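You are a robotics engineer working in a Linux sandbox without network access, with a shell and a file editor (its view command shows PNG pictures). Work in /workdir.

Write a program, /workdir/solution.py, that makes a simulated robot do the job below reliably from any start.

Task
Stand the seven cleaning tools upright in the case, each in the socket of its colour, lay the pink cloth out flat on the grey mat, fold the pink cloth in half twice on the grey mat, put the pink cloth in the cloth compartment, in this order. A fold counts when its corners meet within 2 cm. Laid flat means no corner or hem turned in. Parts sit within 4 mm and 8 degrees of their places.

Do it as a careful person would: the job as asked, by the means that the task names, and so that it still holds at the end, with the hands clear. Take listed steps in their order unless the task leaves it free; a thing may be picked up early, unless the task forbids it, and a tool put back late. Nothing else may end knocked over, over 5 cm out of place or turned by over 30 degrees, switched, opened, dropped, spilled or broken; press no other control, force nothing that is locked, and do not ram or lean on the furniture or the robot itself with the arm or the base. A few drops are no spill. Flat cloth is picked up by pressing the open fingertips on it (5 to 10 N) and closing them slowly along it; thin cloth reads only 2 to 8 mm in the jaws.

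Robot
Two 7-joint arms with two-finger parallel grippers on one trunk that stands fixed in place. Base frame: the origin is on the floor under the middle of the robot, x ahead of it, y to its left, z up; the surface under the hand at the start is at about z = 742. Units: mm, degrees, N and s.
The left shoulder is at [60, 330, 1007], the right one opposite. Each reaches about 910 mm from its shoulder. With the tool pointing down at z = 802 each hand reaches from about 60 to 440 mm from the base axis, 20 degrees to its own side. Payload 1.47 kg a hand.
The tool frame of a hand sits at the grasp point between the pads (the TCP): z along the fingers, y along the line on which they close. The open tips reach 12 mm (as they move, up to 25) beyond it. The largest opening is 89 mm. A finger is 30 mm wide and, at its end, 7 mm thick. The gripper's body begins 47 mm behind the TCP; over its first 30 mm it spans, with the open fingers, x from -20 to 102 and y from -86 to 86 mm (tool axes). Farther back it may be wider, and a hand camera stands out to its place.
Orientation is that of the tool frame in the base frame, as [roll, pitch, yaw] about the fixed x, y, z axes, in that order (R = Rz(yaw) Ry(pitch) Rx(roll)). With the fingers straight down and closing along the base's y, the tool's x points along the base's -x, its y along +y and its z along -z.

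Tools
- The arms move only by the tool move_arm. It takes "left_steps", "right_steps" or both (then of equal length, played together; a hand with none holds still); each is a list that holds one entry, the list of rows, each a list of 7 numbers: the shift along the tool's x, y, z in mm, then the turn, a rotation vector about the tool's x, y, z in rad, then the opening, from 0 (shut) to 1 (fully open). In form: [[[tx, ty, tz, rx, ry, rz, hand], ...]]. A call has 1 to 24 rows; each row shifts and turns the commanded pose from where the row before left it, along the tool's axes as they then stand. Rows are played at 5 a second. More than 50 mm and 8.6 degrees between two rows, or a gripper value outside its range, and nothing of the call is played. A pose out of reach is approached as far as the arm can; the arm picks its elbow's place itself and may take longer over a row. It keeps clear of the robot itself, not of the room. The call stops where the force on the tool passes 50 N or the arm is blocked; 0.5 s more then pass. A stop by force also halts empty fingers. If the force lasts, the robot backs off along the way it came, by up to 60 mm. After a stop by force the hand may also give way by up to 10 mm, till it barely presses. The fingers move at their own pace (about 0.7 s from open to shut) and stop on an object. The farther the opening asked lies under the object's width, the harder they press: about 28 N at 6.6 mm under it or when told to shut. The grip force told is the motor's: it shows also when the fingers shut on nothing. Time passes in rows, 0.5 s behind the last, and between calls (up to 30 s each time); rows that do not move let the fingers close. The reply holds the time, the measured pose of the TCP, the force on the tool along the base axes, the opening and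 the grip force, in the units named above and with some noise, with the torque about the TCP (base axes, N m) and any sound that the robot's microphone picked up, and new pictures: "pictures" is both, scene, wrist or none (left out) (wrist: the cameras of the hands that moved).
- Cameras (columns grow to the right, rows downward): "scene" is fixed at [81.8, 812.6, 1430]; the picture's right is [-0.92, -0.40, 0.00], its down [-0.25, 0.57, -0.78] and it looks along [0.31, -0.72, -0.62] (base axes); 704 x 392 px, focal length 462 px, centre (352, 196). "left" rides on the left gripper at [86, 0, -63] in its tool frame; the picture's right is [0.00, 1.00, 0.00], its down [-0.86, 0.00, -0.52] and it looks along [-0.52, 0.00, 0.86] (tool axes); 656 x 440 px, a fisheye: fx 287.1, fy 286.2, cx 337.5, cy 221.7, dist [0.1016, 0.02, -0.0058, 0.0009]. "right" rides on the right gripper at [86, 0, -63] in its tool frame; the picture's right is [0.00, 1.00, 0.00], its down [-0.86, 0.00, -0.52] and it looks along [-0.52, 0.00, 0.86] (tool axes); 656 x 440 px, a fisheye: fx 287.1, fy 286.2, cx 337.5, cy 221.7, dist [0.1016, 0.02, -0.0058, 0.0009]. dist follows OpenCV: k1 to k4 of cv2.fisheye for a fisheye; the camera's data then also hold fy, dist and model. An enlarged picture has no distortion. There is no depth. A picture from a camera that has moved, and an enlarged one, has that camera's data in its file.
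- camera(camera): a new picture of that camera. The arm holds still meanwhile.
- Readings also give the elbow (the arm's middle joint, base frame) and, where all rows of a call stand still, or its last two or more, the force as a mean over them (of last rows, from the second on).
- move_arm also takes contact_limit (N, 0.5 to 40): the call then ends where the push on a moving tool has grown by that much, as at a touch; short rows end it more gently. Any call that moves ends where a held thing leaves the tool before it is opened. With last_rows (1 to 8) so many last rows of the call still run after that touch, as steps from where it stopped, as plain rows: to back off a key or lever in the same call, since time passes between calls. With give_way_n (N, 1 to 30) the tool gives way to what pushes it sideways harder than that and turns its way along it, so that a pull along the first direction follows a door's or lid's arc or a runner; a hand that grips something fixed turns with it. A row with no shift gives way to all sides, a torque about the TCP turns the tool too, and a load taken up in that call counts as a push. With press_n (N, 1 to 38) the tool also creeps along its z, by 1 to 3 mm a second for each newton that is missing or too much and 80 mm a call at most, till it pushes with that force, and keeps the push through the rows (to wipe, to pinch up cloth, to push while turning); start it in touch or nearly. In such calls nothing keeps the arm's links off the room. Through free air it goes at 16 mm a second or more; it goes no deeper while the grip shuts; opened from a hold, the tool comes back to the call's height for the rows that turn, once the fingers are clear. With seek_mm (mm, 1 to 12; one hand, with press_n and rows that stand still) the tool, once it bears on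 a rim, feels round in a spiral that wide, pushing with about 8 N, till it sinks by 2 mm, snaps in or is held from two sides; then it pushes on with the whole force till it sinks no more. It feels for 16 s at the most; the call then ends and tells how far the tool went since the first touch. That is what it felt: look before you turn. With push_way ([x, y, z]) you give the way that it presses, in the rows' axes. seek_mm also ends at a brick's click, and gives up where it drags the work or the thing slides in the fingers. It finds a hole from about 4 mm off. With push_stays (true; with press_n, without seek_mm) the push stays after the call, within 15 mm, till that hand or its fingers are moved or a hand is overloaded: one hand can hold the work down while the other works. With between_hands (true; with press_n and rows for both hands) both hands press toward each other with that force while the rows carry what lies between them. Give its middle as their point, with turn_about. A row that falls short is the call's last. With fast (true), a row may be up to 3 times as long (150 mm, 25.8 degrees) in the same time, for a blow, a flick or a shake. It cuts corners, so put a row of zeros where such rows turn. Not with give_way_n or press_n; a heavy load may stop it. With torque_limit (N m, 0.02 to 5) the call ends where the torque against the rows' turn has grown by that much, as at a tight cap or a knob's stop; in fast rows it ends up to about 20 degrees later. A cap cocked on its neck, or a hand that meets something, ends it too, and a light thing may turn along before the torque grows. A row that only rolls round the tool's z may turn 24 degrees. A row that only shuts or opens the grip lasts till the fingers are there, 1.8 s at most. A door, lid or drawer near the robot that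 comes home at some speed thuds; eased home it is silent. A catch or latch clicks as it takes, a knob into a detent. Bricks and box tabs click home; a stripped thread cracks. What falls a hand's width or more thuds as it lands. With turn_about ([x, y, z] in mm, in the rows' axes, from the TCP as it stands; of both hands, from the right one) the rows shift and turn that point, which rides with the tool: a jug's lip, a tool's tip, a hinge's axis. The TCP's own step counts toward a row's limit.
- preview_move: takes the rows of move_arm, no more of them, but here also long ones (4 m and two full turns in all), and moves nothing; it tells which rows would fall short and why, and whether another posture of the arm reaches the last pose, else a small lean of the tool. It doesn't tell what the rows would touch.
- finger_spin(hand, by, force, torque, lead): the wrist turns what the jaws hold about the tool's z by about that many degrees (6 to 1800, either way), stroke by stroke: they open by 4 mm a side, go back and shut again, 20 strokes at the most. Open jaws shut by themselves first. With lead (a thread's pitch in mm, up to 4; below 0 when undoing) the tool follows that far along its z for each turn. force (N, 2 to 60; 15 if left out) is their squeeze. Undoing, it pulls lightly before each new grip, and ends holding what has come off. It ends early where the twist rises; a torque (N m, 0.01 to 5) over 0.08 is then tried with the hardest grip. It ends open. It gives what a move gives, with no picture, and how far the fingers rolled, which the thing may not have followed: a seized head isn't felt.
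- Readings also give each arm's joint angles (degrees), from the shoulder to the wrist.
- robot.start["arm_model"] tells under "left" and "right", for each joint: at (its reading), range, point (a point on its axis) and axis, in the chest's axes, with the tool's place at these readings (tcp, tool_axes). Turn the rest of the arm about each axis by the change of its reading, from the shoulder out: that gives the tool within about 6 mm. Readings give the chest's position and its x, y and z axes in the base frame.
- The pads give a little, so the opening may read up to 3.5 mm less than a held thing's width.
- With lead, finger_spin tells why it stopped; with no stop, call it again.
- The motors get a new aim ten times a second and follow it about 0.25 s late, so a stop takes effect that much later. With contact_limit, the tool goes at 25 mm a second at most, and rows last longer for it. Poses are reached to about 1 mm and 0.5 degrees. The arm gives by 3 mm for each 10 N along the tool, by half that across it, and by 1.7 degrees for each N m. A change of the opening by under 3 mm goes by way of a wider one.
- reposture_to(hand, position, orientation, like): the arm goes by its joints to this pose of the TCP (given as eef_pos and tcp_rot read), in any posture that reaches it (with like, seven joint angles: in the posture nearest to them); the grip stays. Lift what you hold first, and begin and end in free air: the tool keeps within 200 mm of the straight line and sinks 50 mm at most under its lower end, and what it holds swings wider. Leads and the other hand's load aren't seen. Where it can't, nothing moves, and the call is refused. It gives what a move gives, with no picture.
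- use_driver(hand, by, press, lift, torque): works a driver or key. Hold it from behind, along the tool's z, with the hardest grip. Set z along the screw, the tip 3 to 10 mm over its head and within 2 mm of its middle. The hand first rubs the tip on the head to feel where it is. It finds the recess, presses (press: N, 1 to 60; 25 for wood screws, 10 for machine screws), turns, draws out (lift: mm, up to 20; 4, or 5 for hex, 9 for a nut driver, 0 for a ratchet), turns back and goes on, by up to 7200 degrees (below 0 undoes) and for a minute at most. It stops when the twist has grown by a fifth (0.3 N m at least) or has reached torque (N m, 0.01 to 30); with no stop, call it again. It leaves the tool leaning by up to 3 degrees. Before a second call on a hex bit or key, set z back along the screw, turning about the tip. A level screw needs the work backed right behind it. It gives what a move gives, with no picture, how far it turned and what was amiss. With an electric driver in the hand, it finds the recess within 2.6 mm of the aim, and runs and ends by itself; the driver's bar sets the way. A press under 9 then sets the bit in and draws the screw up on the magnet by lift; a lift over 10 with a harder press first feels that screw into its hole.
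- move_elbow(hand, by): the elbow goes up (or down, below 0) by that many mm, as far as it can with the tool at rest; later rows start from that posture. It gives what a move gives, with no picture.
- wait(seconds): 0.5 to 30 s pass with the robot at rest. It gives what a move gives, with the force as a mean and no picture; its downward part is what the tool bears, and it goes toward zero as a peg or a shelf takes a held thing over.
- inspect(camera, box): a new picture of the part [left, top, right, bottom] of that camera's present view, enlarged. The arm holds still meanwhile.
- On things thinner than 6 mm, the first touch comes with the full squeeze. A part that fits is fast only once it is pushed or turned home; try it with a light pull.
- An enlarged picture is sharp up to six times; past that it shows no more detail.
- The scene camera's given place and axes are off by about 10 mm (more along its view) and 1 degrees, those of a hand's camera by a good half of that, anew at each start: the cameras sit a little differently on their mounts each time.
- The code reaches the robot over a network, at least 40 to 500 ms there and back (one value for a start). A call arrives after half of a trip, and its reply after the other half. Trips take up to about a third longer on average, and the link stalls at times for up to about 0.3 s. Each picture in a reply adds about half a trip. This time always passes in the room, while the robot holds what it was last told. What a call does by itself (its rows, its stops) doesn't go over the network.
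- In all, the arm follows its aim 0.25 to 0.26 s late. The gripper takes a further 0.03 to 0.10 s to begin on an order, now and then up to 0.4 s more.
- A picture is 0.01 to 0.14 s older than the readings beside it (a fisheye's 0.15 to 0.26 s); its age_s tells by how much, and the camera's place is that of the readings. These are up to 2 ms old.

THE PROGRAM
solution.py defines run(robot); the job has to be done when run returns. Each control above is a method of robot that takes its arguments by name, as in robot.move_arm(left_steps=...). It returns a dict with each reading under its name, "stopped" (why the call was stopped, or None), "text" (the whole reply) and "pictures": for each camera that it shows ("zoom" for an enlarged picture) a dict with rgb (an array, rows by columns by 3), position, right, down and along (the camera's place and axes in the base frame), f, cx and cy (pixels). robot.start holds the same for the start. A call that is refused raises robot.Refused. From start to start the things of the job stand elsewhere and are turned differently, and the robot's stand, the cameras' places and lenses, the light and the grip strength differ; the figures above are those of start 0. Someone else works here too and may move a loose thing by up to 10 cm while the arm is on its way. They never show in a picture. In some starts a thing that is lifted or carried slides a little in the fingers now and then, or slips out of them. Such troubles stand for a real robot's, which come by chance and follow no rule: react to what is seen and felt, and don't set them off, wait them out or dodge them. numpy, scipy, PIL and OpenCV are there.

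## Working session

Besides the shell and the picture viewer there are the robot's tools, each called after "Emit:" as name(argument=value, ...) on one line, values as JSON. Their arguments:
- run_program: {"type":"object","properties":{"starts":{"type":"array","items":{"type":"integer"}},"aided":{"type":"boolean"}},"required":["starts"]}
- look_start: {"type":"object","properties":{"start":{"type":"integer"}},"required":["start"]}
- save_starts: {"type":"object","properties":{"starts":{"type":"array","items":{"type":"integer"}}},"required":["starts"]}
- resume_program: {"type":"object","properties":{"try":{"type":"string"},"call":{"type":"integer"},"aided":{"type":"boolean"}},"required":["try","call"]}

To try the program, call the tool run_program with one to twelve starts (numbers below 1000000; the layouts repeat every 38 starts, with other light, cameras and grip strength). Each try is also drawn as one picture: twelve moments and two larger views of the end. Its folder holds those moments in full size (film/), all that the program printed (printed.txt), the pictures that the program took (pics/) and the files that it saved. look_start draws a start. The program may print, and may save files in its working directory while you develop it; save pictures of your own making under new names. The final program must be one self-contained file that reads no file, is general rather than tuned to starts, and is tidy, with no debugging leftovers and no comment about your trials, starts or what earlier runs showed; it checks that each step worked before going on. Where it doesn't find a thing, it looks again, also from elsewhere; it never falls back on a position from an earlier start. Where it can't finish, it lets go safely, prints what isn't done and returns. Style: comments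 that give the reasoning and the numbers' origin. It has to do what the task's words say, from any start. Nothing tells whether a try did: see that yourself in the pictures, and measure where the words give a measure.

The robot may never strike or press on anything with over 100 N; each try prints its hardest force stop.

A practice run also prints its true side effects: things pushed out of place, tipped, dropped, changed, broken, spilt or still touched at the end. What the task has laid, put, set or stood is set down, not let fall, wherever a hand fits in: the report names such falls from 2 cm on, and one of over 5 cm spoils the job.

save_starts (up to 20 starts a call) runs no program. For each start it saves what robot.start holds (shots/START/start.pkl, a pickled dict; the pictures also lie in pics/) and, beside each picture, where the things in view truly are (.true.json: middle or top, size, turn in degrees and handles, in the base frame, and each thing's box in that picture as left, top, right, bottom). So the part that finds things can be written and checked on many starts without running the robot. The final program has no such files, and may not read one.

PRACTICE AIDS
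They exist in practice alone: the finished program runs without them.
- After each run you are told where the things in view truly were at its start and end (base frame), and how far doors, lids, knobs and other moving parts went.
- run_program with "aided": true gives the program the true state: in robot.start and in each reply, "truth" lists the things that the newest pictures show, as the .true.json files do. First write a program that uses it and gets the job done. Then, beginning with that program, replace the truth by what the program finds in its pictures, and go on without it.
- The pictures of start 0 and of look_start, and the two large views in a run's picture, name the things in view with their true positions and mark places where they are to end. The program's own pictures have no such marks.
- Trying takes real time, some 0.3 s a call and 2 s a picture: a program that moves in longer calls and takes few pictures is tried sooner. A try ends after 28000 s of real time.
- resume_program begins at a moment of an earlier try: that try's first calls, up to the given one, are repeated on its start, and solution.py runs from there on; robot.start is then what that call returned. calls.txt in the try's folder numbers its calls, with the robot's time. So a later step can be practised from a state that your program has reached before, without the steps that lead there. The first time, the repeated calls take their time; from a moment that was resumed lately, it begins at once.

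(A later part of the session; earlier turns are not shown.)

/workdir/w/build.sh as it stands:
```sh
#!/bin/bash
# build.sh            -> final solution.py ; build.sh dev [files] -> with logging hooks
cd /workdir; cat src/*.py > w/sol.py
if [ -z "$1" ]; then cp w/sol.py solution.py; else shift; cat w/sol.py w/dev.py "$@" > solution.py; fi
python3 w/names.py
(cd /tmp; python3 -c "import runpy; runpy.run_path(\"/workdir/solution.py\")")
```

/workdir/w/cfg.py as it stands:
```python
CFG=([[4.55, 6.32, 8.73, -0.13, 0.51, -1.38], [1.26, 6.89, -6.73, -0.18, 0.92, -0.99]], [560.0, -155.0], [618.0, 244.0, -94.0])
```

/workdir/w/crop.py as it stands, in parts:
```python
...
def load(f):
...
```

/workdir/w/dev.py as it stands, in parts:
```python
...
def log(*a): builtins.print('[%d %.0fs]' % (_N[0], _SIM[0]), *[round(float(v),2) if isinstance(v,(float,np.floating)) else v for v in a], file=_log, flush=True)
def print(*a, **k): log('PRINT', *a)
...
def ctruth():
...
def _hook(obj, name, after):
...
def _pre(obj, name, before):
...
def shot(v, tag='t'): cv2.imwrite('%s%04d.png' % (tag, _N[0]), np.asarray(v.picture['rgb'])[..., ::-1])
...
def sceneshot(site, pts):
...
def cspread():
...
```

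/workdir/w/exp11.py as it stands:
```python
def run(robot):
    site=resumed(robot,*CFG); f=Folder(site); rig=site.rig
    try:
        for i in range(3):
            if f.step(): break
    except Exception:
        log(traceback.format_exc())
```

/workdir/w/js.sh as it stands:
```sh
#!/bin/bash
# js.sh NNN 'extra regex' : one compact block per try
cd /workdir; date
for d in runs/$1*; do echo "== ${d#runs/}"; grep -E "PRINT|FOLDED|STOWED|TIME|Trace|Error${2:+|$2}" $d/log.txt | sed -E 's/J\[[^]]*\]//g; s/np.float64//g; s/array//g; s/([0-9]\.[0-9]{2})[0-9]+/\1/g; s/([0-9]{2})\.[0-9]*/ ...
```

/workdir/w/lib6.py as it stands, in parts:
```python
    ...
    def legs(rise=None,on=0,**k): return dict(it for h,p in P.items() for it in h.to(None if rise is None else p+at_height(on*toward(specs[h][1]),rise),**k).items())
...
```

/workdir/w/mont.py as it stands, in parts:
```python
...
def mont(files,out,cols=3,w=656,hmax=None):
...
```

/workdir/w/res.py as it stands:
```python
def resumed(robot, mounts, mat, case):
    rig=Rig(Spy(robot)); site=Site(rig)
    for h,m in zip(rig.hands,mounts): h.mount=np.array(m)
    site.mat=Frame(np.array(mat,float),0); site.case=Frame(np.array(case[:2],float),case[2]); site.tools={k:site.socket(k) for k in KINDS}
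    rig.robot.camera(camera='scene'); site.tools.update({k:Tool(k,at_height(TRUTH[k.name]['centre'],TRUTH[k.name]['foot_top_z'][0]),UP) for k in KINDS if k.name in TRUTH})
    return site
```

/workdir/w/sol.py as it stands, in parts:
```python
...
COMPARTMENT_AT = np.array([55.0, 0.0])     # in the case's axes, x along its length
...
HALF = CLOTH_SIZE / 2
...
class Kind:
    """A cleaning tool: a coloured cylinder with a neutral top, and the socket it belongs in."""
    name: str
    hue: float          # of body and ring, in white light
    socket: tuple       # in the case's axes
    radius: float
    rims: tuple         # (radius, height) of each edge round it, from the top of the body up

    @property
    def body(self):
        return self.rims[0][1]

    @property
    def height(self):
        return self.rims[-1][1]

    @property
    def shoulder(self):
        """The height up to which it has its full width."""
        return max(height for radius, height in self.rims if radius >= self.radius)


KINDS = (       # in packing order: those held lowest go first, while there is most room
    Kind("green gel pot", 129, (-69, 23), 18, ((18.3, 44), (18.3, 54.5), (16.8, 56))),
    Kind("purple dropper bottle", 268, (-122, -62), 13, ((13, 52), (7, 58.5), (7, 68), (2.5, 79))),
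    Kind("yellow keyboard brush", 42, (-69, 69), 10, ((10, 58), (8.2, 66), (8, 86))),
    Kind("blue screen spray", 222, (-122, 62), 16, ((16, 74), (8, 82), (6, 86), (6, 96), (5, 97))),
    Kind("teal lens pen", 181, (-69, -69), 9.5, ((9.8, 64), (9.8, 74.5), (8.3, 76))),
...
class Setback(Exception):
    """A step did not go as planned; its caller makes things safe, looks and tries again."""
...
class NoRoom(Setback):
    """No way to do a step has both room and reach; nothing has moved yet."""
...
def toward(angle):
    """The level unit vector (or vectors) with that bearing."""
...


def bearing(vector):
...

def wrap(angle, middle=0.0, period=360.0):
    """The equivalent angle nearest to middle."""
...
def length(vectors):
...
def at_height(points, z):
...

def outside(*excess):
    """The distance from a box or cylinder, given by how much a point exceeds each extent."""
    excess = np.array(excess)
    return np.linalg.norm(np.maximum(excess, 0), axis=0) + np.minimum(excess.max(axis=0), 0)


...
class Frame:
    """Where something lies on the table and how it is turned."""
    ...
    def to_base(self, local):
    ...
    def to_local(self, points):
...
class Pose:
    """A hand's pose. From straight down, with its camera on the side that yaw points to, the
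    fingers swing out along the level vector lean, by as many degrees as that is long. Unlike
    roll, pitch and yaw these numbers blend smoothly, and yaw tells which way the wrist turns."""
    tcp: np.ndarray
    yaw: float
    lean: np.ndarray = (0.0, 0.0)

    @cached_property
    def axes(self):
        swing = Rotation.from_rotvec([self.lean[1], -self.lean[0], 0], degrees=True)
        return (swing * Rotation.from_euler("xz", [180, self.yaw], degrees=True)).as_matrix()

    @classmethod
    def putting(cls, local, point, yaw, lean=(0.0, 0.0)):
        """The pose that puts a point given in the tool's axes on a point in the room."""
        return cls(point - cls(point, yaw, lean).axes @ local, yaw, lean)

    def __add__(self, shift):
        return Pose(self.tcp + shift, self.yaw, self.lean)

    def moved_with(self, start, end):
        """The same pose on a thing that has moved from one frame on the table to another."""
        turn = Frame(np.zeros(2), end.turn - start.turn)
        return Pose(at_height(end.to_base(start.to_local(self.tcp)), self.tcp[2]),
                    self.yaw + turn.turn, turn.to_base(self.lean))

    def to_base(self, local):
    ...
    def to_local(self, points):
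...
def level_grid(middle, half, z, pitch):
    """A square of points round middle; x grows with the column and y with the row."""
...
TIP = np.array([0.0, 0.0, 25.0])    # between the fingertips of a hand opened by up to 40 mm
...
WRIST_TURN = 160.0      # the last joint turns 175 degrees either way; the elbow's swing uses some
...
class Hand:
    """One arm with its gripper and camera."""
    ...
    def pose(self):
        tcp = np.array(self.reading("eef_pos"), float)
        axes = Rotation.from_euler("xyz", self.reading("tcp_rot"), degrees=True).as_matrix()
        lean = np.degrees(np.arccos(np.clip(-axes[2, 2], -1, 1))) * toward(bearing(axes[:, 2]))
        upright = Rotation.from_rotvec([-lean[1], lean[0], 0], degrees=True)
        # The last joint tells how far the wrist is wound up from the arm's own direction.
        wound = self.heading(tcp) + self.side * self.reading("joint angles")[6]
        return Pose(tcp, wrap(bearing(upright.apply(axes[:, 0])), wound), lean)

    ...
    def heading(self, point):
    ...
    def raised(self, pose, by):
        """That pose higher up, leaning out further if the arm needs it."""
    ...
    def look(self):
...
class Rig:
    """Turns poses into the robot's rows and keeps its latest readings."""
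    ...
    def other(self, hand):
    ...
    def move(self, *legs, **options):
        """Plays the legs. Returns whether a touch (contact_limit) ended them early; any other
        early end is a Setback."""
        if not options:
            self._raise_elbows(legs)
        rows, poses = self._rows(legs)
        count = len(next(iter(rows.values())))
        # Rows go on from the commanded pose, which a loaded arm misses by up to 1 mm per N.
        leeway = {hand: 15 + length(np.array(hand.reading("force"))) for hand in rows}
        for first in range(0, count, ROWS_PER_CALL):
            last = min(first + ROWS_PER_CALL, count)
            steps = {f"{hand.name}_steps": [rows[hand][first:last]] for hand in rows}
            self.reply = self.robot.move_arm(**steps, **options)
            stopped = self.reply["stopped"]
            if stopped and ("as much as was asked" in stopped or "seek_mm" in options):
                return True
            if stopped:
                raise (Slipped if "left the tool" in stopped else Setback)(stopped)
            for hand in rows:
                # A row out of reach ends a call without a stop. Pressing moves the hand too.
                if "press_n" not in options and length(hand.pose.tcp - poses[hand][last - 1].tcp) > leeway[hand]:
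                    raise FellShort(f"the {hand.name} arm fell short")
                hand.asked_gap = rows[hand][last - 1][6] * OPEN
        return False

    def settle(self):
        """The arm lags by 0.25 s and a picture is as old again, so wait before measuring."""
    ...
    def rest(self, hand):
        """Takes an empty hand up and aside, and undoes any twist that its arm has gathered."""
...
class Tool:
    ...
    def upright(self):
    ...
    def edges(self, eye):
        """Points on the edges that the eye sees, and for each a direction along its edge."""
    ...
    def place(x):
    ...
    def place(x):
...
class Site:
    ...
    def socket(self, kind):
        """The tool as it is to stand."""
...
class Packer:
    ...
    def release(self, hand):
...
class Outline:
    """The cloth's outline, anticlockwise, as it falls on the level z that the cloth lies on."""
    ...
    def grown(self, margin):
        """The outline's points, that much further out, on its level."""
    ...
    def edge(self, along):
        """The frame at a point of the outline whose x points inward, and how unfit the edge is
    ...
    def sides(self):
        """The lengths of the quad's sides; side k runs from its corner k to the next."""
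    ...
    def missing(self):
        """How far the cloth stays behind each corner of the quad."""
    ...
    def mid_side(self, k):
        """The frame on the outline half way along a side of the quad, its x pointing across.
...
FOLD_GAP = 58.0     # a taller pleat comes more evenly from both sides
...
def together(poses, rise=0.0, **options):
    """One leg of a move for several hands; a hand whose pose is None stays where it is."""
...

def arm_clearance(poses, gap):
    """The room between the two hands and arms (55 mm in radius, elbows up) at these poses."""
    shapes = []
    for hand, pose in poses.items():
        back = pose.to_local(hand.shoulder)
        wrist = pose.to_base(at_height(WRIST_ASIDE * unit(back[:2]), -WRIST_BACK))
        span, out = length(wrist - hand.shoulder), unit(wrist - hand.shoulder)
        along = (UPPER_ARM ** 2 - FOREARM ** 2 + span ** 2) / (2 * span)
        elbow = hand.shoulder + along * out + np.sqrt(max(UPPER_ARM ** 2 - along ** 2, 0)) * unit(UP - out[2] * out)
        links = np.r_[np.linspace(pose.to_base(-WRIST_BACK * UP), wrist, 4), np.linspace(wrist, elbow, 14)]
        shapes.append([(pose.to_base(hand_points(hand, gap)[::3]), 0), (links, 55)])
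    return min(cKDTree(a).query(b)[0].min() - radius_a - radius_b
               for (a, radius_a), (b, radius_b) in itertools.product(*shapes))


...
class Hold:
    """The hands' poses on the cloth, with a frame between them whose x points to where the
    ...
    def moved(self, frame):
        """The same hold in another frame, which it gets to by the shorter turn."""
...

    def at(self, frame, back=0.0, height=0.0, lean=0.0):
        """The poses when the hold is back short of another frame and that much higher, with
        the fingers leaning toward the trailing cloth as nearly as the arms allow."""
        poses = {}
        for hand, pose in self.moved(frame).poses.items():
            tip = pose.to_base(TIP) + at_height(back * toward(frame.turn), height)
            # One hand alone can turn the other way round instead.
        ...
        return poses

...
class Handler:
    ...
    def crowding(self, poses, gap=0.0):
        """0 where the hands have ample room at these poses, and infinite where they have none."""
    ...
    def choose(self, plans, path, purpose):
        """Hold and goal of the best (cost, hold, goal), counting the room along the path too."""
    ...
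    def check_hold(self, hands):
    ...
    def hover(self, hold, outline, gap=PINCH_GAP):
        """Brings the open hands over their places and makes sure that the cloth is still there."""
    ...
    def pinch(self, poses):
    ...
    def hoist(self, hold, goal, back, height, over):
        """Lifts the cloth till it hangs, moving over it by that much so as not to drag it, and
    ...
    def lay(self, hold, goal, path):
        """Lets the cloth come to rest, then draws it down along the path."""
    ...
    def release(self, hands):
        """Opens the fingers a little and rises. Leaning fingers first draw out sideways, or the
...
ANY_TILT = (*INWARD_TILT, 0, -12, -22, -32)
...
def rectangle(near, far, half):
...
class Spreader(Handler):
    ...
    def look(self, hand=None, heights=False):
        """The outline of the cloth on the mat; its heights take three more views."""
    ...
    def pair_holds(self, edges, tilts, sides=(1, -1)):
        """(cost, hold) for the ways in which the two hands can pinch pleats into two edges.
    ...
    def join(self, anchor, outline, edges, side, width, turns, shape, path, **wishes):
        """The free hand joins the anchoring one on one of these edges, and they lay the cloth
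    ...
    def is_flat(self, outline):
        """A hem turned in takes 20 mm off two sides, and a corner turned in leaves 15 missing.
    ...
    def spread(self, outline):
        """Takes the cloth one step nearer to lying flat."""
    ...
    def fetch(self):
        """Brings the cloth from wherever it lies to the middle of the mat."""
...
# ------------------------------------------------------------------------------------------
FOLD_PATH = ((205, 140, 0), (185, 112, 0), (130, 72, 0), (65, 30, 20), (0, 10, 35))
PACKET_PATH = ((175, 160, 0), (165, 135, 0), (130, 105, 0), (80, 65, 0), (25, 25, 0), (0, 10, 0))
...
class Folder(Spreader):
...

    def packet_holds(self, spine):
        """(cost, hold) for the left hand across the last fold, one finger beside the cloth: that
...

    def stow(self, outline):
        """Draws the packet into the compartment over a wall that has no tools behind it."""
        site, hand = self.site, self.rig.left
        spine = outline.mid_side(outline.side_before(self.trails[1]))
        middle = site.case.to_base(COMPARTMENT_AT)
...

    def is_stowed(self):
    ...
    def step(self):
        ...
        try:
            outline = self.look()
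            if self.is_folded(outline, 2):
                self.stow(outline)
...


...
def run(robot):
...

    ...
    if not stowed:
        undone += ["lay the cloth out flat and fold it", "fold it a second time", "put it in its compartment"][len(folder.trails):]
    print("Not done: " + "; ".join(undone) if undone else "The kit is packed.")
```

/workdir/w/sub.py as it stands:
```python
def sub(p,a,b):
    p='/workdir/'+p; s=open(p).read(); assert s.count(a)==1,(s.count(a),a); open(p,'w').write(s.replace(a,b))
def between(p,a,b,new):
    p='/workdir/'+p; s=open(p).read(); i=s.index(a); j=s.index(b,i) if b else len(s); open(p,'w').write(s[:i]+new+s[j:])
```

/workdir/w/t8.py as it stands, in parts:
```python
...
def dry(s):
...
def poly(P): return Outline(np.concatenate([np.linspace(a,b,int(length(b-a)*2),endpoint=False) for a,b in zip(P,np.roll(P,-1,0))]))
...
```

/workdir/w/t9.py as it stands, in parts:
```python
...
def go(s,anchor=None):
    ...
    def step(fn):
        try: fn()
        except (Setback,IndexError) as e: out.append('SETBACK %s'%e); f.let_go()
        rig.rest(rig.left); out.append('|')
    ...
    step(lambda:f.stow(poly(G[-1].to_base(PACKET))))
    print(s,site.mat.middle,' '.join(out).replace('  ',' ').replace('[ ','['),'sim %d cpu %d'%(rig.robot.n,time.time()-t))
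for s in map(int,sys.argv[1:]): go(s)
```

```bash
cd /workdir/w; cat > e1.py <<'E'
from sub import *
sub('src/10_base.py','''    @classmethod
    def putting(''','''    @classmethod
    def with_axes(cls, tcp, axes, rough_yaw):
        lean = np.degrees(np.arccos(np.clip(-axes[2, 2], -1, 1))) * toward(bearing(axes[:, 2]))
        return cls(tcp, wrap(bearing(swing(-lean).apply(axes[:, 0])), rough_yaw), lean)

    @classmethod
    def putting(''')
sub('src/10_base.py','''        swing = Rotation.from_rotvec([self.lean[1], -self.lean[0], 0], degrees=True)
        return (swing * Rotation''','''        return (swing(self.lean) * Rotation''')
sub('src/10_base.py','''def outside(''','''def swing(lean):
    """The rotation that swings what hangs down out along a level vector, by its length in degrees."""
    return Rotation.from_rotvec([lean[1], -lean[0], 0], degrees=True)


def outside(''')
sub('src/10_base.py','''    fingers swing out along the level vector lean, by as many degrees as that is long. Unlike
    roll, pitch and yaw these numbers blend smoothly, and yaw tells which way the wrist turns."""''','''    fingers swing out by lean. Unlike roll, pitch and yaw these numbers blend smoothly, and yaw
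    tells which way the wrist turns."""''')
between('src/20_rig.py','''        lean = np.degrees(np.arccos(np.clip(-axes''','''        # The last joint tells''','')
sub('src/20_rig.py','''        return Pose(tcp, wrap(bearing(upright.apply(axes[:, 0])), wound), lean)''','''        return Pose.with_axes(tcp, axes, wound)''')
between('src/55_handling.py','''    def at(self, frame''','''    @property
    def present''','''    def ideal(self, frame, back=0.0, height=0.0, lean=0.0):
        """The poses when the hold is back short of another frame and that much higher, with
        the fingers leaning toward the trailing cloth."""
        poses, turning = {}, swing(self.leaning * lean * toward(frame.turn)).as_matrix()
        for hand, pose in self.moved(frame).poses.items():
            tip, axes = pose.to_base(TIP) + at_height(back * toward(frame.turn), height), turning @ pose.axes
            poses[hand] = Pose.with_axes(tip - axes @ TIP, axes, pose.yaw)
            # One hand alone can turn the other way round instead.
            if len(self.poses) > 1 and abs(pose.yaw - hand.heading(tip)) > WRIST_TURN:
                raise Setback(f"the {hand.name} wrist can't turn that far")
        return poses

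    def at(self, *station, **more):
        return within_reach(self.ideal(*station, **more))

''')
sub('src/55_handling.py','''def arm_clearance(''','''def within_reach(poses):
    """These poses, each leaning as much more or less as its arm needs."""
    return {hand: hand.raised(pose, 0) for hand, pose in poses.items()}


def arm_clearance(''')
between('src/65_fold.py','FOLD_PATH =','    def packet_holds','''FOLD_PATH = ((205, 140, 0), (185, 112, 0), (130, 72, 10), (65, 35, 25), (0, 15, 35))
BOOK_PATH = ((200, 160, 0), (175, 118, 2), (120, 72, 8), (60, 35, 10), (0, 12, 8))
PACKET_PATH = ((175, 160, 0), (165, 135, 0), (130, 105, 0), (80, 65, 0), (25, 25, 0), (0, 10, 0))
OBLONG = rectangle(-20, HALF - 20, HALF)
# With the halves turned this far, the fingertips are 33 mm apart, and the hands have to lean
# away from each other by this much.
SHUT, SPLAY = 82.0, 42.0
PACKET_GAP, PACKET_BITE = 62.0, 48.0


@dataclass(frozen=True)
class Book:
    """Cloth that hangs from the two ends of a fold, to be shut about its middle like a book."""
    hold: Hold
    hands: tuple    # the first one goes ahead when it is laid down, so its half lies below
    way: int        # the hinge is to the left (1) or the right (-1) of the way that it trails
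    goal: Frame

    @property
    def hinge(self):
        """Where the middle of the hinge will lie, with x pointing across the cloth."""
        return Frame(self.goal.to_base((30, HALF * self.way)), self.goal.turn - 90 * self.way)

    def half(self, hand, rank, back, height, lean, shut=1.0):
        """The ideal pose of one hand, going ahead (rank -1) or behind (1), with the book shut by
        that share. The one behind stays higher, so that both hems are drawn equally far."""
        pose, frame = self.hold.poses[hand], self.hold.frame
        end = np.sign(frame.to_local(pose.tcp)[1])
        start = Frame(frame.to_base((0, end * HALF)), frame.turn - 90 * (end + self.way))
        now = Frame(self.goal.to_base((back + rank * HALF * toward(shut * SHUT)[0], 0)),
                    self.goal.turn + rank * self.way * (90 - shut * SHUT))
        return Hold(start, {hand: pose}).ideal(now, 0, height + (rank + 1) * lean, lean - rank * SPLAY * shut ** 3)

    def at(self, *station):
        return self.half(self.hands[0], -1, *station) | self.half(self.hands[1], 1, *station)

    def stages(self):
        """The ideal poses for shutting it, for laying it down, and for the second hand to bring
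        its half to where the first one has left the other."""
        return ([self.at(*BOOK_PATH[0], shut) for shut in (0, 0.3, 0.6, 0.8, 0.9, 1)],
                [self.at(*station) for station in BOOK_PATH[1:]],
                [self.half(self.hands[1], -1, *np.add(BOOK_PATH[-1], (0, 4, 0)))])


class Folder(Spreader):
    """Fingers that pinch cloth from above take only its top layer, so both folds are made with
    one hold, at the middles of two opposite sides. Lifted there, the cloth hangs in two halves
    and is laid down folded once. Lifted again, it is shut like a book and laid down so."""

    def __init__(self, site):
        super().__init__(site)
        self.across = None      # the bearing from the second fold across the cloth, once it is made

    def is_folded(self, outline):
        """Corners that are 20 mm apart would make a side 10 mm longer or leave as much missing."""
        if self.across is not None: log('folded?', outline.sides, outline.missing)
        return self.across is not None and np.all(np.abs(outline.sides - HALF) < 25) and outline.missing.max() < 14

    def choose_book(self, outline):
        """The hold and the place with the most room, where the arms keep nearest to the ideal."""
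        holds = [option for k in (0, 1) for option in self.pair_holds((outline.mid_side(k), outline.mid_side(k + 2)), ANY_TILT, (1,))]
        plans, least, best = [], np.inf, None
        for hands, way, turn in itertools.product((self.rig.hands, self.rig.hands[::-1]), (1, -1), range(-45, 31, 15)):
            cost, goal = self.place(turn - 90 * hands[0].side, rectangle(-60, HALF - 20, HALF / 2 + 10) + (0, way * HALF / 2),
                                    {hands[0]: [(-20, 0), (180, 0)], hands[1]: [(-20, 0), (320, 0)]})
            plans += [(cost + strain, Book(hold, hands, way, goal)) for strain, hold in holds]
        for cost, book in sorted(plans, key=lambda plan: plan[0]):
            with suppress(Setback):
                for ideal in sum(book.stages(), [])[::-1] if cost < least else ():
                    if cost < least:
                        poses = within_reach(ideal)
                        cost += (self.crowding(poses) + sum(length(poses[hand].lean - ideal[hand].lean) for hand in poses) / 4) / 10
                if cost < least:
                    cost += min((cost for cost, _ in self.packet_holds(book.hinge)), default=np.inf)
                if cost < least:
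                    least, best = cost, book
        if best is None:
            raise NoRoom("there is no room to fold the cloth")
        log('fold', least, best.hands[0].name, best.way, best.goal.middle - self.site.mat.middle, best.goal.turn, [int(length(p.lean)) for p in best.hold.poses.values()], [int(p.yaw) for p in best.hold.poses.values()])
        return best

    def fold(self, outline):
        rig, book = self.rig, self.choose_book(outline)
        holds = [(0, replace(book.hold, frame=Frame(book.hold.frame.middle, book.hold.frame.turn + turn))) for turn in (0, 180)]
        plans = self.plans(holds, book.goal.turn + np.array([-105, -90, -75, 75, 90, 105]), OBLONG, FOLD_PATH)
        hold, goal = self.choose(plans, FOLD_PATH, "fold the cloth")
        self.pinch(self.hover(hold, outline, FOLD_GAP))
        self.hoist(hold, goal, *FOLD_PATH[0][:2], over=0)
        self.lay(hold, goal, FOLD_PATH)
        rig.settle()

        shutting, laying, ending = ([together(within_reach(ideal), stride=15) for ideal in stage] for stage in book.stages())
        rig.move(together(hold.at(goal, 30, 80), stride=25), together(hold.at(goal, 80, BOOK_PATH[0][1]), stride=25), *shutting)
        rig.move(together(dict.fromkeys(book.hands), rows=3), *laying)
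        self.check_hold(book.hands)
        self.release(book.hands[:1])
        rig.rest(book.hands[0])
        rig.move(*ending)
        self.release(book.hands[1:])
        self.across, self.known_corners = book.hinge.turn, [book.goal.to_base((HALF - 40, 0))]

''')
sub('src/65_fold.py','self.trails[1]','self.across')
between('src/65_fold.py','            if self.is_folded(outline, 2)','        return False','''            if self.is_folded(outline):
                self.stow(outline)
                return self.is_stowed()
            self.across = None
            if self.is_flat(outline):
                self.fold(outline)
            else:
                self.spread(outline)
        except Astray:
            self.across = None
            self.fetch()
''')
sub('src/70_run.py','''["lay the cloth out flat and fold it", "fold it a second time", "put it in its compartment"][len(folder.trails):]''','''["lay the cloth out flat and fold it twice", "put the cloth in its compartment"][folder.across is not None:]''')
E
python3 e1.py
cat > hooks.py <<'E'
def keep(v,h,tag='p',**k):
    pickle.dump(dict(pic={k: x for k, x in v.picture.items() if k != 'rgb'}, png=cv2.imencode('.png', v.picture['rgb'])[1], position=v.position, axes=v.axes, white=v.white, tip=h.tip, yaw=h.pose.yaw, truth=ctruth(), **k), open(tag+'%04d.pkl' % _N[0], 'wb')); shot(v,tag)
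_LAST=[None]; _HOLD=[None]; _BOOK=[None]
def rel(site,name,goal,hands=None):
    if hands:
        T=np.array([h.tip for h in hands]); sceneshot(site, np.r_[T+[100,100,30],T-[100,100,-30],at_height(T+[100,100,0],742),at_height(T-[100,100,0],742)])
    else: site.rig.robot.camera(camera='scene')
    C=ctruth(); log(name,'max',max(cspread()[0],default=0),np.c_[goal.to_local(C),C[:,2]-742].round().astype(int).tolist(),'top',TRUTH['pink cloth']['top_z']-742)
_pre(Handler,'lay',lambda s,hold,g,path:path==PACKET_PATH and rel(s.site,'hang',g,list(hold.poses)))
_hook(Handler,'lay',lambda r,s,hold,g,path:path==FOLD_PATH and rel(s.site,'ONCE',g))
_hook(Folder,'choose_book',lambda b,s,o:_BOOK.__setitem__(0,b))
def _folded(r,s,o): rel(s.site,'FOLDED',_BOOK[0].goal); _BOOK[0]=None
_hook(Folder,'fold',_folded)
_pre(Handler,'release',lambda s,hands:_BOOK[0] and rel(s.site,'laid',_BOOK[0].goal))
_hook(Folder,'is_stowed',lambda r,s:log('STOWED',r,cspread(),(s.site.case.to_local(ctruth())-COMPARTMENT_AT).round().tolist()))
def tipshot(h): pass
def _limit(s,*a):
    if _SIM[0]>LIMIT: raise TimeoutError
_pre(Folder,'spread',_limit); _pre(Folder,'draw_out',_limit)
LIMIT=9999
E
cat > t12.py <<'E'
from t8 import *
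import sol
def go(s,off):
    site=dry(s); site.tools={k:site.socket(k) for k in KINDS}; f=Folder(site); out=[]; rig=site.rig
    sol.log=lambda *a: out.append(' '.join('%.1f'%v if isinstance(v,float) else str(np.round(v).astype(int)) if isinstance(v,(list,np.ndarray)) else str(v) for v in a))
    sol.Outline.still_in=lambda *a: True; sol.Hand.look=sol.Hand.look_closely=lambda *a: None
    B=[]; cb=f.choose_book
    def cb2(o):
        b=cb(o); B.append(b); out.append('dev'+str([int(max(length(within_reach(i)[h].lean-i[h].lean) for h in i)) for i in sum(b.stages(),[])][::2])); return b
    f.choose_book=cb2; t=time.time()
    try:
        f.fold(poly(site.mat.to_base(off+rectangle(-HALF,HALF,HALF)))); rig.rest(rig.left); rig.rest(rig.right)
        f.stow(poly(B[0].hinge.to_base(rectangle(0,HALF,HALF/2))))
    except Setback as e: out.append('SETBACK %s'%e)
    print(s,site.mat.middle,' '.join(out).replace('  ',' ').replace('[ ','['),'sim %d cpu %d'%(rig.robot.n,time.time()-t))
for s in map(int,sys.argv[1:]): go(s,np.array([25,0]))
E
cd ..; w/build.sh dev w/cfg.py w/res.py w/hooks.py w/exp11.py; cd w; python3 t12.py 7 0 16 11 1 2 4 9 12
```

```text
7 [ 560. -155.] fold 1.6 left 1 [-110  85] -105 [12 12] [90 -90] dev[0, 0, 0, 0, 3, 0] stow 165.0 -184.0 [0] sim 99 cpu 1
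0 [ 410. -155.] fold 1.7 right 1 [60 -15] 90 [12 12] [-90 -90] dev[0, 0, 0, 0, 0, 33] stow 0.0 92.0 [0] sim 100 cpu 2
16 [ 660. -255.] SETBACK there is no room to fold the cloth sim 12 cpu 0
11 [610.  45.] fold 1.6 left 1 [-70 30] -90 [12 12] [90 -90] dev[0, 0, 0, 0, 0, 21] stow 180.0 -186.0 [0] sim 95 cpu 2
1 [ 560. -105.] fold 1.5 left 1 [-70 65] -105 [12 12] [90 -90] dev[0, 0, 0, 0, 2, 3] stow 165.0 -107.0 [0] sim 100 cpu 2
2 [ 510. -155.] fold 1.5 left 1 [-60 85] -105 [12 12] [89 -90] dev[0, 0, 0, 0, 3, 0] stow 165.0 185.0 [0] sim 100 cpu 2
4 [610. -55.] fold 1.8 left 1 [-105  70] -90 [12 12] [90 -90] dev[0, 0, 0, 0, 6, 6] stow 180.0 -46.0 [0] sim 102 cpu 2
9 [ 510. -155.] fold 1.5 left 1 [-60 85] -105 [12 12] [89 -90] dev[0, 0, 0, 0, 3, 0] stow 165.0 -165.0 [0] sim 98 cpu 1
12 [ 510. -155.] fold 1.5 left 1 [-60 85] -105 [12 12] [89 -90] dev[0, 0, 0, 0, 3, 0] stow 165.0 -201.0 [0] sim 99 cpu 1
```

Emit:
resume_program(try="034_start7", call=138, aided=true)

```text
start 7: the program ran to its end; ended at 559 s after 125 calls; force stops 0; side effects: none; picture: runs/068_start7/film.png
truly, at the start (base frame, mm): black kit case middle [618.0, 244.0, 755.0], turned -94.0 degrees; blue screen spray middle [405.0, 447.0, 788.0], turned 42.0 degrees; red air duster middle [441.0, 161.0, 792.0], turned -107.0 degrees; purple dropper bottle middle [427.0, 94.0, 779.0], turned -81.0 degrees; yellow keyboard brush middle [385.0, 283.0, 783.0], turned -88.0 degrees; green gel pot middle [462.0, 235.0, 768.0], turned 141.0 degrees; orange swab tube middle [383.0, 205.0, 782.0], turned 174.0 degrees; teal lens pen middle [472.0, 94.0, 778.0], turned 41.0 degrees; pink cloth middle [587.0, -113.0, 760.0], its own corners [[494.0, -69.0, 757.0], [564.0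, -99.0, 743.0], [570.0, -166.0, 765.0], [652.0, -12.0, 743.0]], 32% lying open; grey mat top [560.0, -155.0, 742.0], turned -90.0 degrees; cloth compartment top [615.0, 189.0, 746.0], turned -94.0 degrees
truly, at the end (base frame, mm): black kit case middle [618.0, 244.0, 755.0], turned -94.0 degrees; blue screen spray middle [405.0, 447.0, 788.0], turned 42.0 degrees; red air duster middle [441.0, 161.0, 792.0], turned -107.0 degrees; purple dropper bottle middle [427.0, 95.0, 779.0], turned -82.0 degrees; yellow keyboard brush middle [385.0, 283.0, 783.0], turned -88.0 degrees; green gel pot middle [462.0, 235.0, 768.0], turned 141.0 degrees; orange swab tube middle [383.0, 205.0, 782.0], turned 174.0 degrees; teal lens pen middle [444.0, 75.0, 750.0], turned 160.0 degrees; pink cloth middle [568.0, -194.0, 745.0], its own corners [[686.0, -40.0, 743.0], [426.0, -88.0, 761.0], [468.0, -341.0, 741.0], [721.0, -313.0, 743.0]], 93% lying open; grey mat top [560.0, -155.0, 742.0], turned -90.0 degrees; cloth compartment top [615.0, 189.0, 746.0], turned -94.0 degrees; light switch rocker middle [886.0, -330.0, 1143.0], turned to 7.0 degrees (shut -7.0, open 7.0)
truly, parts that move: light switch rocker turns from -7 (shut) to 7 (open) degrees: 7 at the start, 7 to 7 on the way, 7 at the end
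```

```bash
cd /workdir; W=200 w/js.sh 068 'max|pinched|ed\?|\] fold|^ |Setback|Fell'; python3 w/mont.py 4 400 runs/068*/s0*.png runs/068*/o0*.png runs/068*/film/*
```

```text
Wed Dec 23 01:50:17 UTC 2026
== 068_start7
[8] fold 2.61 R 1 [-10 30] 90 [12,12] [-85,94]
[19] pinched l 4.5 corner [23 105 12]
[19] pinched r 3.6 corner [25 -105 19]
[24] ONCE max 3 [[108,138,1],[109,-134,1],[111,-135,2],[109,141,2]] top 26
[30] laid max 29 [[79,-36,5],[87,-8,4],[95,-28,1],[91,-22,2]] top 52
[36] laid max 23 [[79,-36,5],[79,-14,4],[78,-37,10],[91,-22,3]] top 56
[39] FOLDED max 22 [[79,-37,5],[79,-15,4],[77,-37,7],[91,-22,3]] top 54
[45] folded? [137 132 109 120] [7 9.4 4.8 2.9]
[67] pinched r 9.5 corner [11 -51 24]
[82] pinched l 1.8 corner [-8.1 -34 4.1]
[101] pinched l 2.2 corner [-20 13 20]Traceback (most recent call last):
  File "/workdir/w/mont.py", line 24, in <module>
    mont([f for s in sys.argv[3:] for f in expand(s)],'w/a.png',int(sys.argv[1]),int(sys.argv[2]))
    ~~~~^^^^^^^^^^^^^^^^^^^^^^^^^^^^^^^^^^^^^^^^^^^^^^^^^^^^^^^^^^^^^^^^^^^^^^^^^^^^^^^^^^^^^^^^^^
  File "/workdir/w/mont.py", line 5, in mont
    ims=[Image.open(f).convert('RGB') for f in files]
         ~~~~~~~~~~^^^
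    fp = builtins.open(filename, "rb")
FileNotFoundError: [Errno 2] No such file or directory: 'runs/068*/s0*.png'
```

View /workdir/w/a.png

```text
The path /workdir/w/a.png does not exist. Please provide a valid path.
```

```bash
cd /workdir; ls runs/068*/pics | grep png | head -30 | tr '\n' ' '; cat > w/sc.py <<'E'
"""sc.py cols width files... : scene pictures cropped round the pink cloth, other files as they are"""
import sys,cv2,numpy as np,os,subprocess
out=[]
os.makedirs('/tmp/sc',exist_ok=True)
for i,f in enumerate(sys.argv[3:]):
    if 'scene' in f:
        im=cv2.imread(f); b,g,r=im.astype(float).transpose(2,0,1)
        m=((r-g>.15*(r+g)+5)&(b>g+.15*(r-g))&(r>b+8)).astype('u1'); n,l,st,c=cv2.connectedComponentsWithStats(m)
        x,y=c[1+np.argmax(st[1:,4])].astype(int) if n>1 else (352,196); x=np.clip(x,70,634); y=np.clip(y,55,337)
        o='/tmp/sc/%s'%f.split('/')[-3]; os.makedirs(o,exist_ok=True); f=o+'/'+os.path.basename(f)
        cv2.imwrite(f,cv2.resize(im[y-55:y+55,x-70:x+70],None,fx=3,fy=3,interpolation=cv2.INTER_CUBIC))
    out.append(f)
subprocess.run(['python3','/workdir/w/mont.py',*sys.argv[1:3],*out])
E
python3 w/sc.py 4 400 $(ls runs/068*/pics/*scene.png | sed -n 2,7p) runs/068*/o0045.png
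```

```text
170_zoom.png 172_left.png 173_right.png 174_scene.png 177_right.png 178_zoom.png 185_right.png 196_scene.png 203_scene.png 209_scene.png 212_scene.png 217_right.png 218_zoom.png 221_right.png 222_zoom.png 225_zoom.png 229_zoom.png 232_zoom.png 236_right.png 250_zoom.png 270_left.png 271_zoom.png 293_right.png 294_zoom.png 300_right.png 
```

View /workdir/w/a.png

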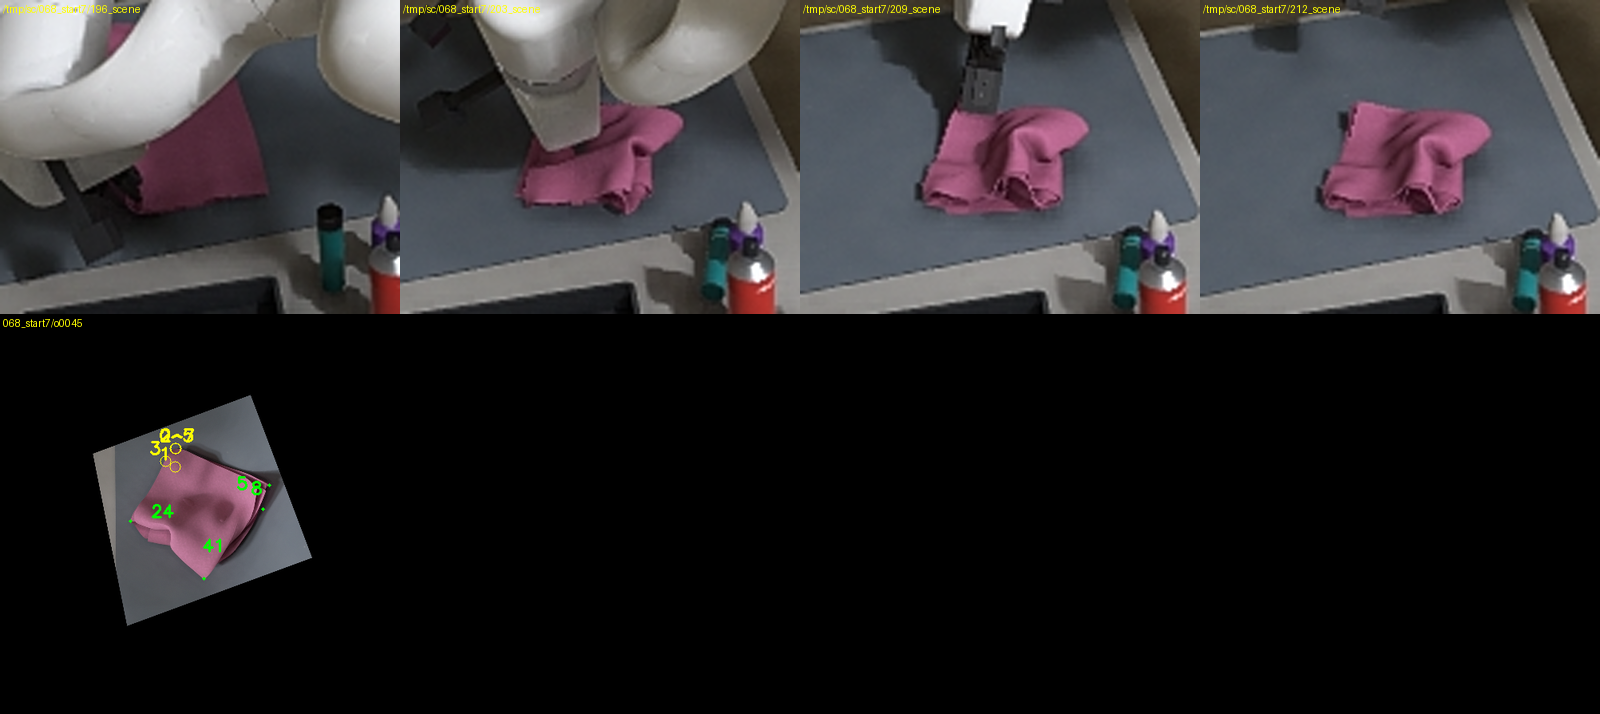

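```bash
cd /workdir/w
cat > e2.py <<'E'
from sub import *
sub('src/65_fold.py','''        holds = [option for k in (0, 1) for option in self.pair_holds((outline.mid_side(k), outline.mid_side(k + 2)), ANY_TILT, (1,))]
''','''        edges = [Frame(edge.to_base((INSET, 0)), edge.turn) for edge in map(outline.mid_side, range(4))]
        holds = [option for k in (0, 1) for option in self.pair_holds(edges[k::2], ANY_TILT, (1,))]
''')
sub('src/65_fold.py','''PACKET_GAP, PACKET_BITE''','''INSET, PITCH = 18.0, 10.0
PACKET_GAP, PACKET_BITE''')
sub('src/65_fold.py','''        return Hold(start, {hand: pose}).ideal(''','''        pose = Pose.putting(TIP, pose.to_base(TIP), pose.yaw, pose.lean + shut * PITCH * toward(frame.turn - 90 * end))
        return Hold(start, {hand: pose}).ideal(''')
E
python3 e2.py
cat > exp22.py <<'E'
def run(robot):
    site=resumed(robot,*CFG); f=Folder(site); rig=site.rig
    mv=Rig.move
    def mv2(rig,*legs,**o):
        if _BOOK[0] and len(legs)==8:
            for part in (legs[:3],legs[3:5],legs[5:]):
                mv(rig,*part); rig.settle(); rel(site,'air',_BOOK[0].goal,list(rig.hands)); shot(rig.right.look())
        else: return mv(rig,*legs,**o)
    Rig.move=mv2
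    try:
        f.fold(f.look()); o=f.look(); log(o.sides,o.missing)
        sceneshot(site,o.grown(20))
        if max(cspread()[0])<26: f.stow(o); f.is_stowed(); sceneshot(site,level_grid(site.case.to_base(COMPARTMENT_AT),90,750,90).reshape(-1,3))
    except Exception:
        log(traceback.format_exc())
E
cd ..; w/build.sh dev w/cfg.py w/res.py w/hooks.py w/exp22.py
```

```text
(no output)
```

Emit:
resume_program(try="034_start7", call=138, aided=true)

```text
start 7: the program ran to its end; ended at 383 s after 58 calls; force stops 0; side effects: none; picture: runs/069_start7/film.png
truly, at the start (base frame, mm): black kit case middle [618.0, 244.0, 755.0], turned -94.0 degrees; blue screen spray middle [405.0, 447.0, 788.0], turned 42.0 degrees; red air duster middle [441.0, 161.0, 792.0], turned -107.0 degrees; purple dropper bottle middle [427.0, 94.0, 779.0], turned -81.0 degrees; yellow keyboard brush middle [385.0, 283.0, 783.0], turned -88.0 degrees; green gel pot middle [462.0, 235.0, 768.0], turned 141.0 degrees; orange swab tube middle [383.0, 205.0, 782.0], turned 174.0 degrees; teal lens pen middle [472.0, 94.0, 778.0], turned 41.0 degrees; pink cloth middle [587.0, -113.0, 760.0], its own corners [[494.0, -69.0, 757.0], [564.0, -99.0, 743.0], [570.0, -166.0, 765.0], [652.0, -12.0, 743.0]], 32% lying open; grey mat top [560.0, -155.0, 742.0], turned -90.0 degrees; cloth compartment top [615.0, 189.0, 746.0], turned -94.0 degrees
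truly, at the end (base frame, mm): black kit case middle [618.0, 244.0, 755.0], turned -94.0 degrees; blue screen spray middle [405.0, 447.0, 788.0], turned 42.0 degrees; red air duster middle [441.0, 161.0, 792.0], turned -107.0 degrees; purple dropper bottle middle [427.0, 94.0, 779.0], turned -81.0 degrees; yellow keyboard brush middle [385.0, 283.0, 783.0], turned -88.0 degrees; green gel pot middle [462.0, 235.0, 768.0], turned 141.0 degrees; orange swab tube middle [383.0, 205.0, 782.0], turned 174.0 degrees; teal lens pen middle [450.0, 65.0, 750.0], turned 153.0 degrees; pink cloth middle [500.0, -88.0, 753.0], its own corners [[557.0, -35.0, 745.0], [565.0, -49.0, 743.0], [573.0, -45.0, 743.0], [544.0, -46.0, 743.0]], 21% lying open; grey mat top [560.0, -155.0, 742.0], turned -90.0 degrees; cloth compartment top [615.0, 189.0, 746.0], turned -94.0 degrees; teal t-shirt middle [388.0, 836.0, 784.0], its own corners (two of the hem, then the upper outer ends) [[295.0, 828.0, 744.0], [399.0, 855.0, 742.0], [308.0, 708.0, 752.0], [320.0, 896.0, 741.0]], the middle of its top edge [499.0, 804.0, 744.0], 12% lying open; light switch rocker middle [886.0, -330.0, 1143.0], turned to 7.0 degrees (shut -7.0, open 7.0)
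truly, parts that move: light switch rocker turns from -7 (shut) to 7 (open) degrees: 7 at the start, 7 to 7 on the way, 7 at the end
```

```bash
cd /workdir; W=200 w/js.sh 069 'max|pinched|ed\?|\] fold|^ |Setback|Fell'; python3 w/mont.py 4 400 runs/069*/[sto]0*.png
```

```text
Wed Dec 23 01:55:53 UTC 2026
== 069_start7
[8] fold 3.09 R 1 [-10 30] 90 [11,11] [-85,94]
[19] pinched l 2.8 corner [39 104 10]
[19] pinched r 2.9 corner [43 -103 15]
[24] ONCE max 6 [[105,138,1],[102,-136,1],[108,-134,2],[107,140,2]] top 30
[31] air max 15 [[61,-5,51],[333,-1,52],[334,5,49],[60,10,51]] top 174
[35] air max 21 [[119,4,49],[259,-10,56],[269,-10,53],[103,19,49]] top 175
[39] air max 31 [[179,7,54],[183,-2,66],[185,-2,55],[163,14,48]] top 173
[42] laid max 28 [[91,-7,3],[82,-10,1],[103,-10,1],[80,7,1]] top 43
[48] laid max 29 [[90,-7,3],[76,-15,1],[80,-23,1],[79,6,1]] top 42
[51] FOLDED max 29 [[90,-7,3],[76,-15,1],[80,-23,1],[79,6,1]] top 31
```

View /workdir/w/a.png

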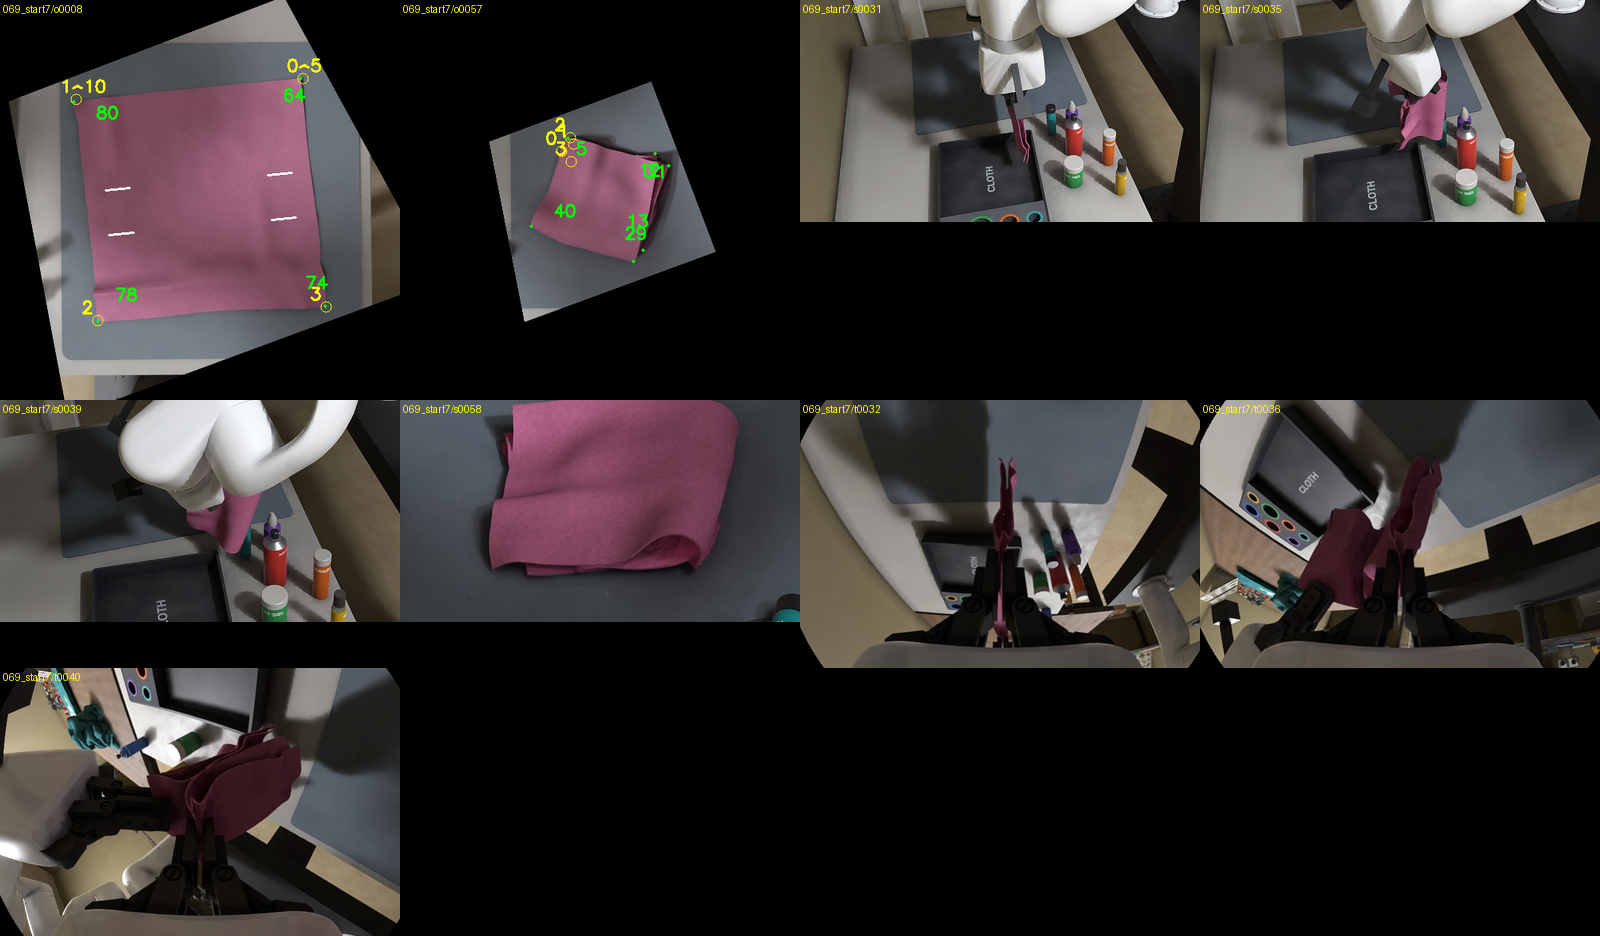

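```bash
cd /workdir; cp -r src old/src_0200; python3 - <<'E'
from PIL import Image
W=Image.new('RGB',(1600,5*150))
for s in range(38):
    im=Image.open(f'shots/{s}/pics/000_scene.png').crop((170,0,570,300)).resize((200,150)); W.paste(im,(s%8*200,s//8*150))
W.save('w/a.png')
E
ls old; grep -ln "Brink" -r old w runs/033*/solution.py 2>/dev/null | head; python3 -c "
import pickle; d=pickle.load(open('shots/0/start.pkl','rb')); print([j['range'] for j in (d['arm_model']['right']['joints'] if 'joints' in d['arm_model']['right'] else [])] or d['arm_model']['right'])"
```

```text
50_clothsee.py
55_handling_pleat.py
57_corners.py
60_cloth.py
60_cloth_pleat.py
60_cloth_scoop.py
src_0050
src_0140
src_0200
src_2230
src_2340
old/60_cloth_scoop.py
old/57_corners.py
runs/033_start18/solution.py
runs/033_start4/solution.py
runs/033_start7/solution.py
{'at': [85.66, -22.07, -50.35, 112.75, -17.04, 82.05, -140.1], 'range': [[-175.0, 175.0], [-116.0, 118.0], [-175.0, 175.0], [-3.0, 181.0], [-175.0, 175.0], [-95.0, 178.0], [-175.0, 175.0]], 'point': [[60.0, -330.0, 0.0], [60.0, -330.0, 0.0], [51.7, -439.8, 271.5], [94.3, -411.9, 284.1], [377.0, -205.3, 310.5], [377.0, -205.3, 310.5], [435.5, -156.5, 213.6]], 'axis': [[0.0, 0.0, 1.0], [-0.9971, 0.0756, 0.0], [-0.0284, -0.3747, 0.9267], [-0.5823, 0.7597, 0.2893], [0.7602, 0.635, -0.1373], [-0.6412, 0.7674, -0.0009], [0.0014, -0.0001, -1.0]], 'slides': [False, False, False, False, False, False, False], 'tcp': [435.7, -156.5, 63.8], 'tool_axes': [[-1.0, 0.0004, -0.0014], [0.0004, 1.0, -0.0001], [0.0014, -0.0001, -1.0]]}
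```

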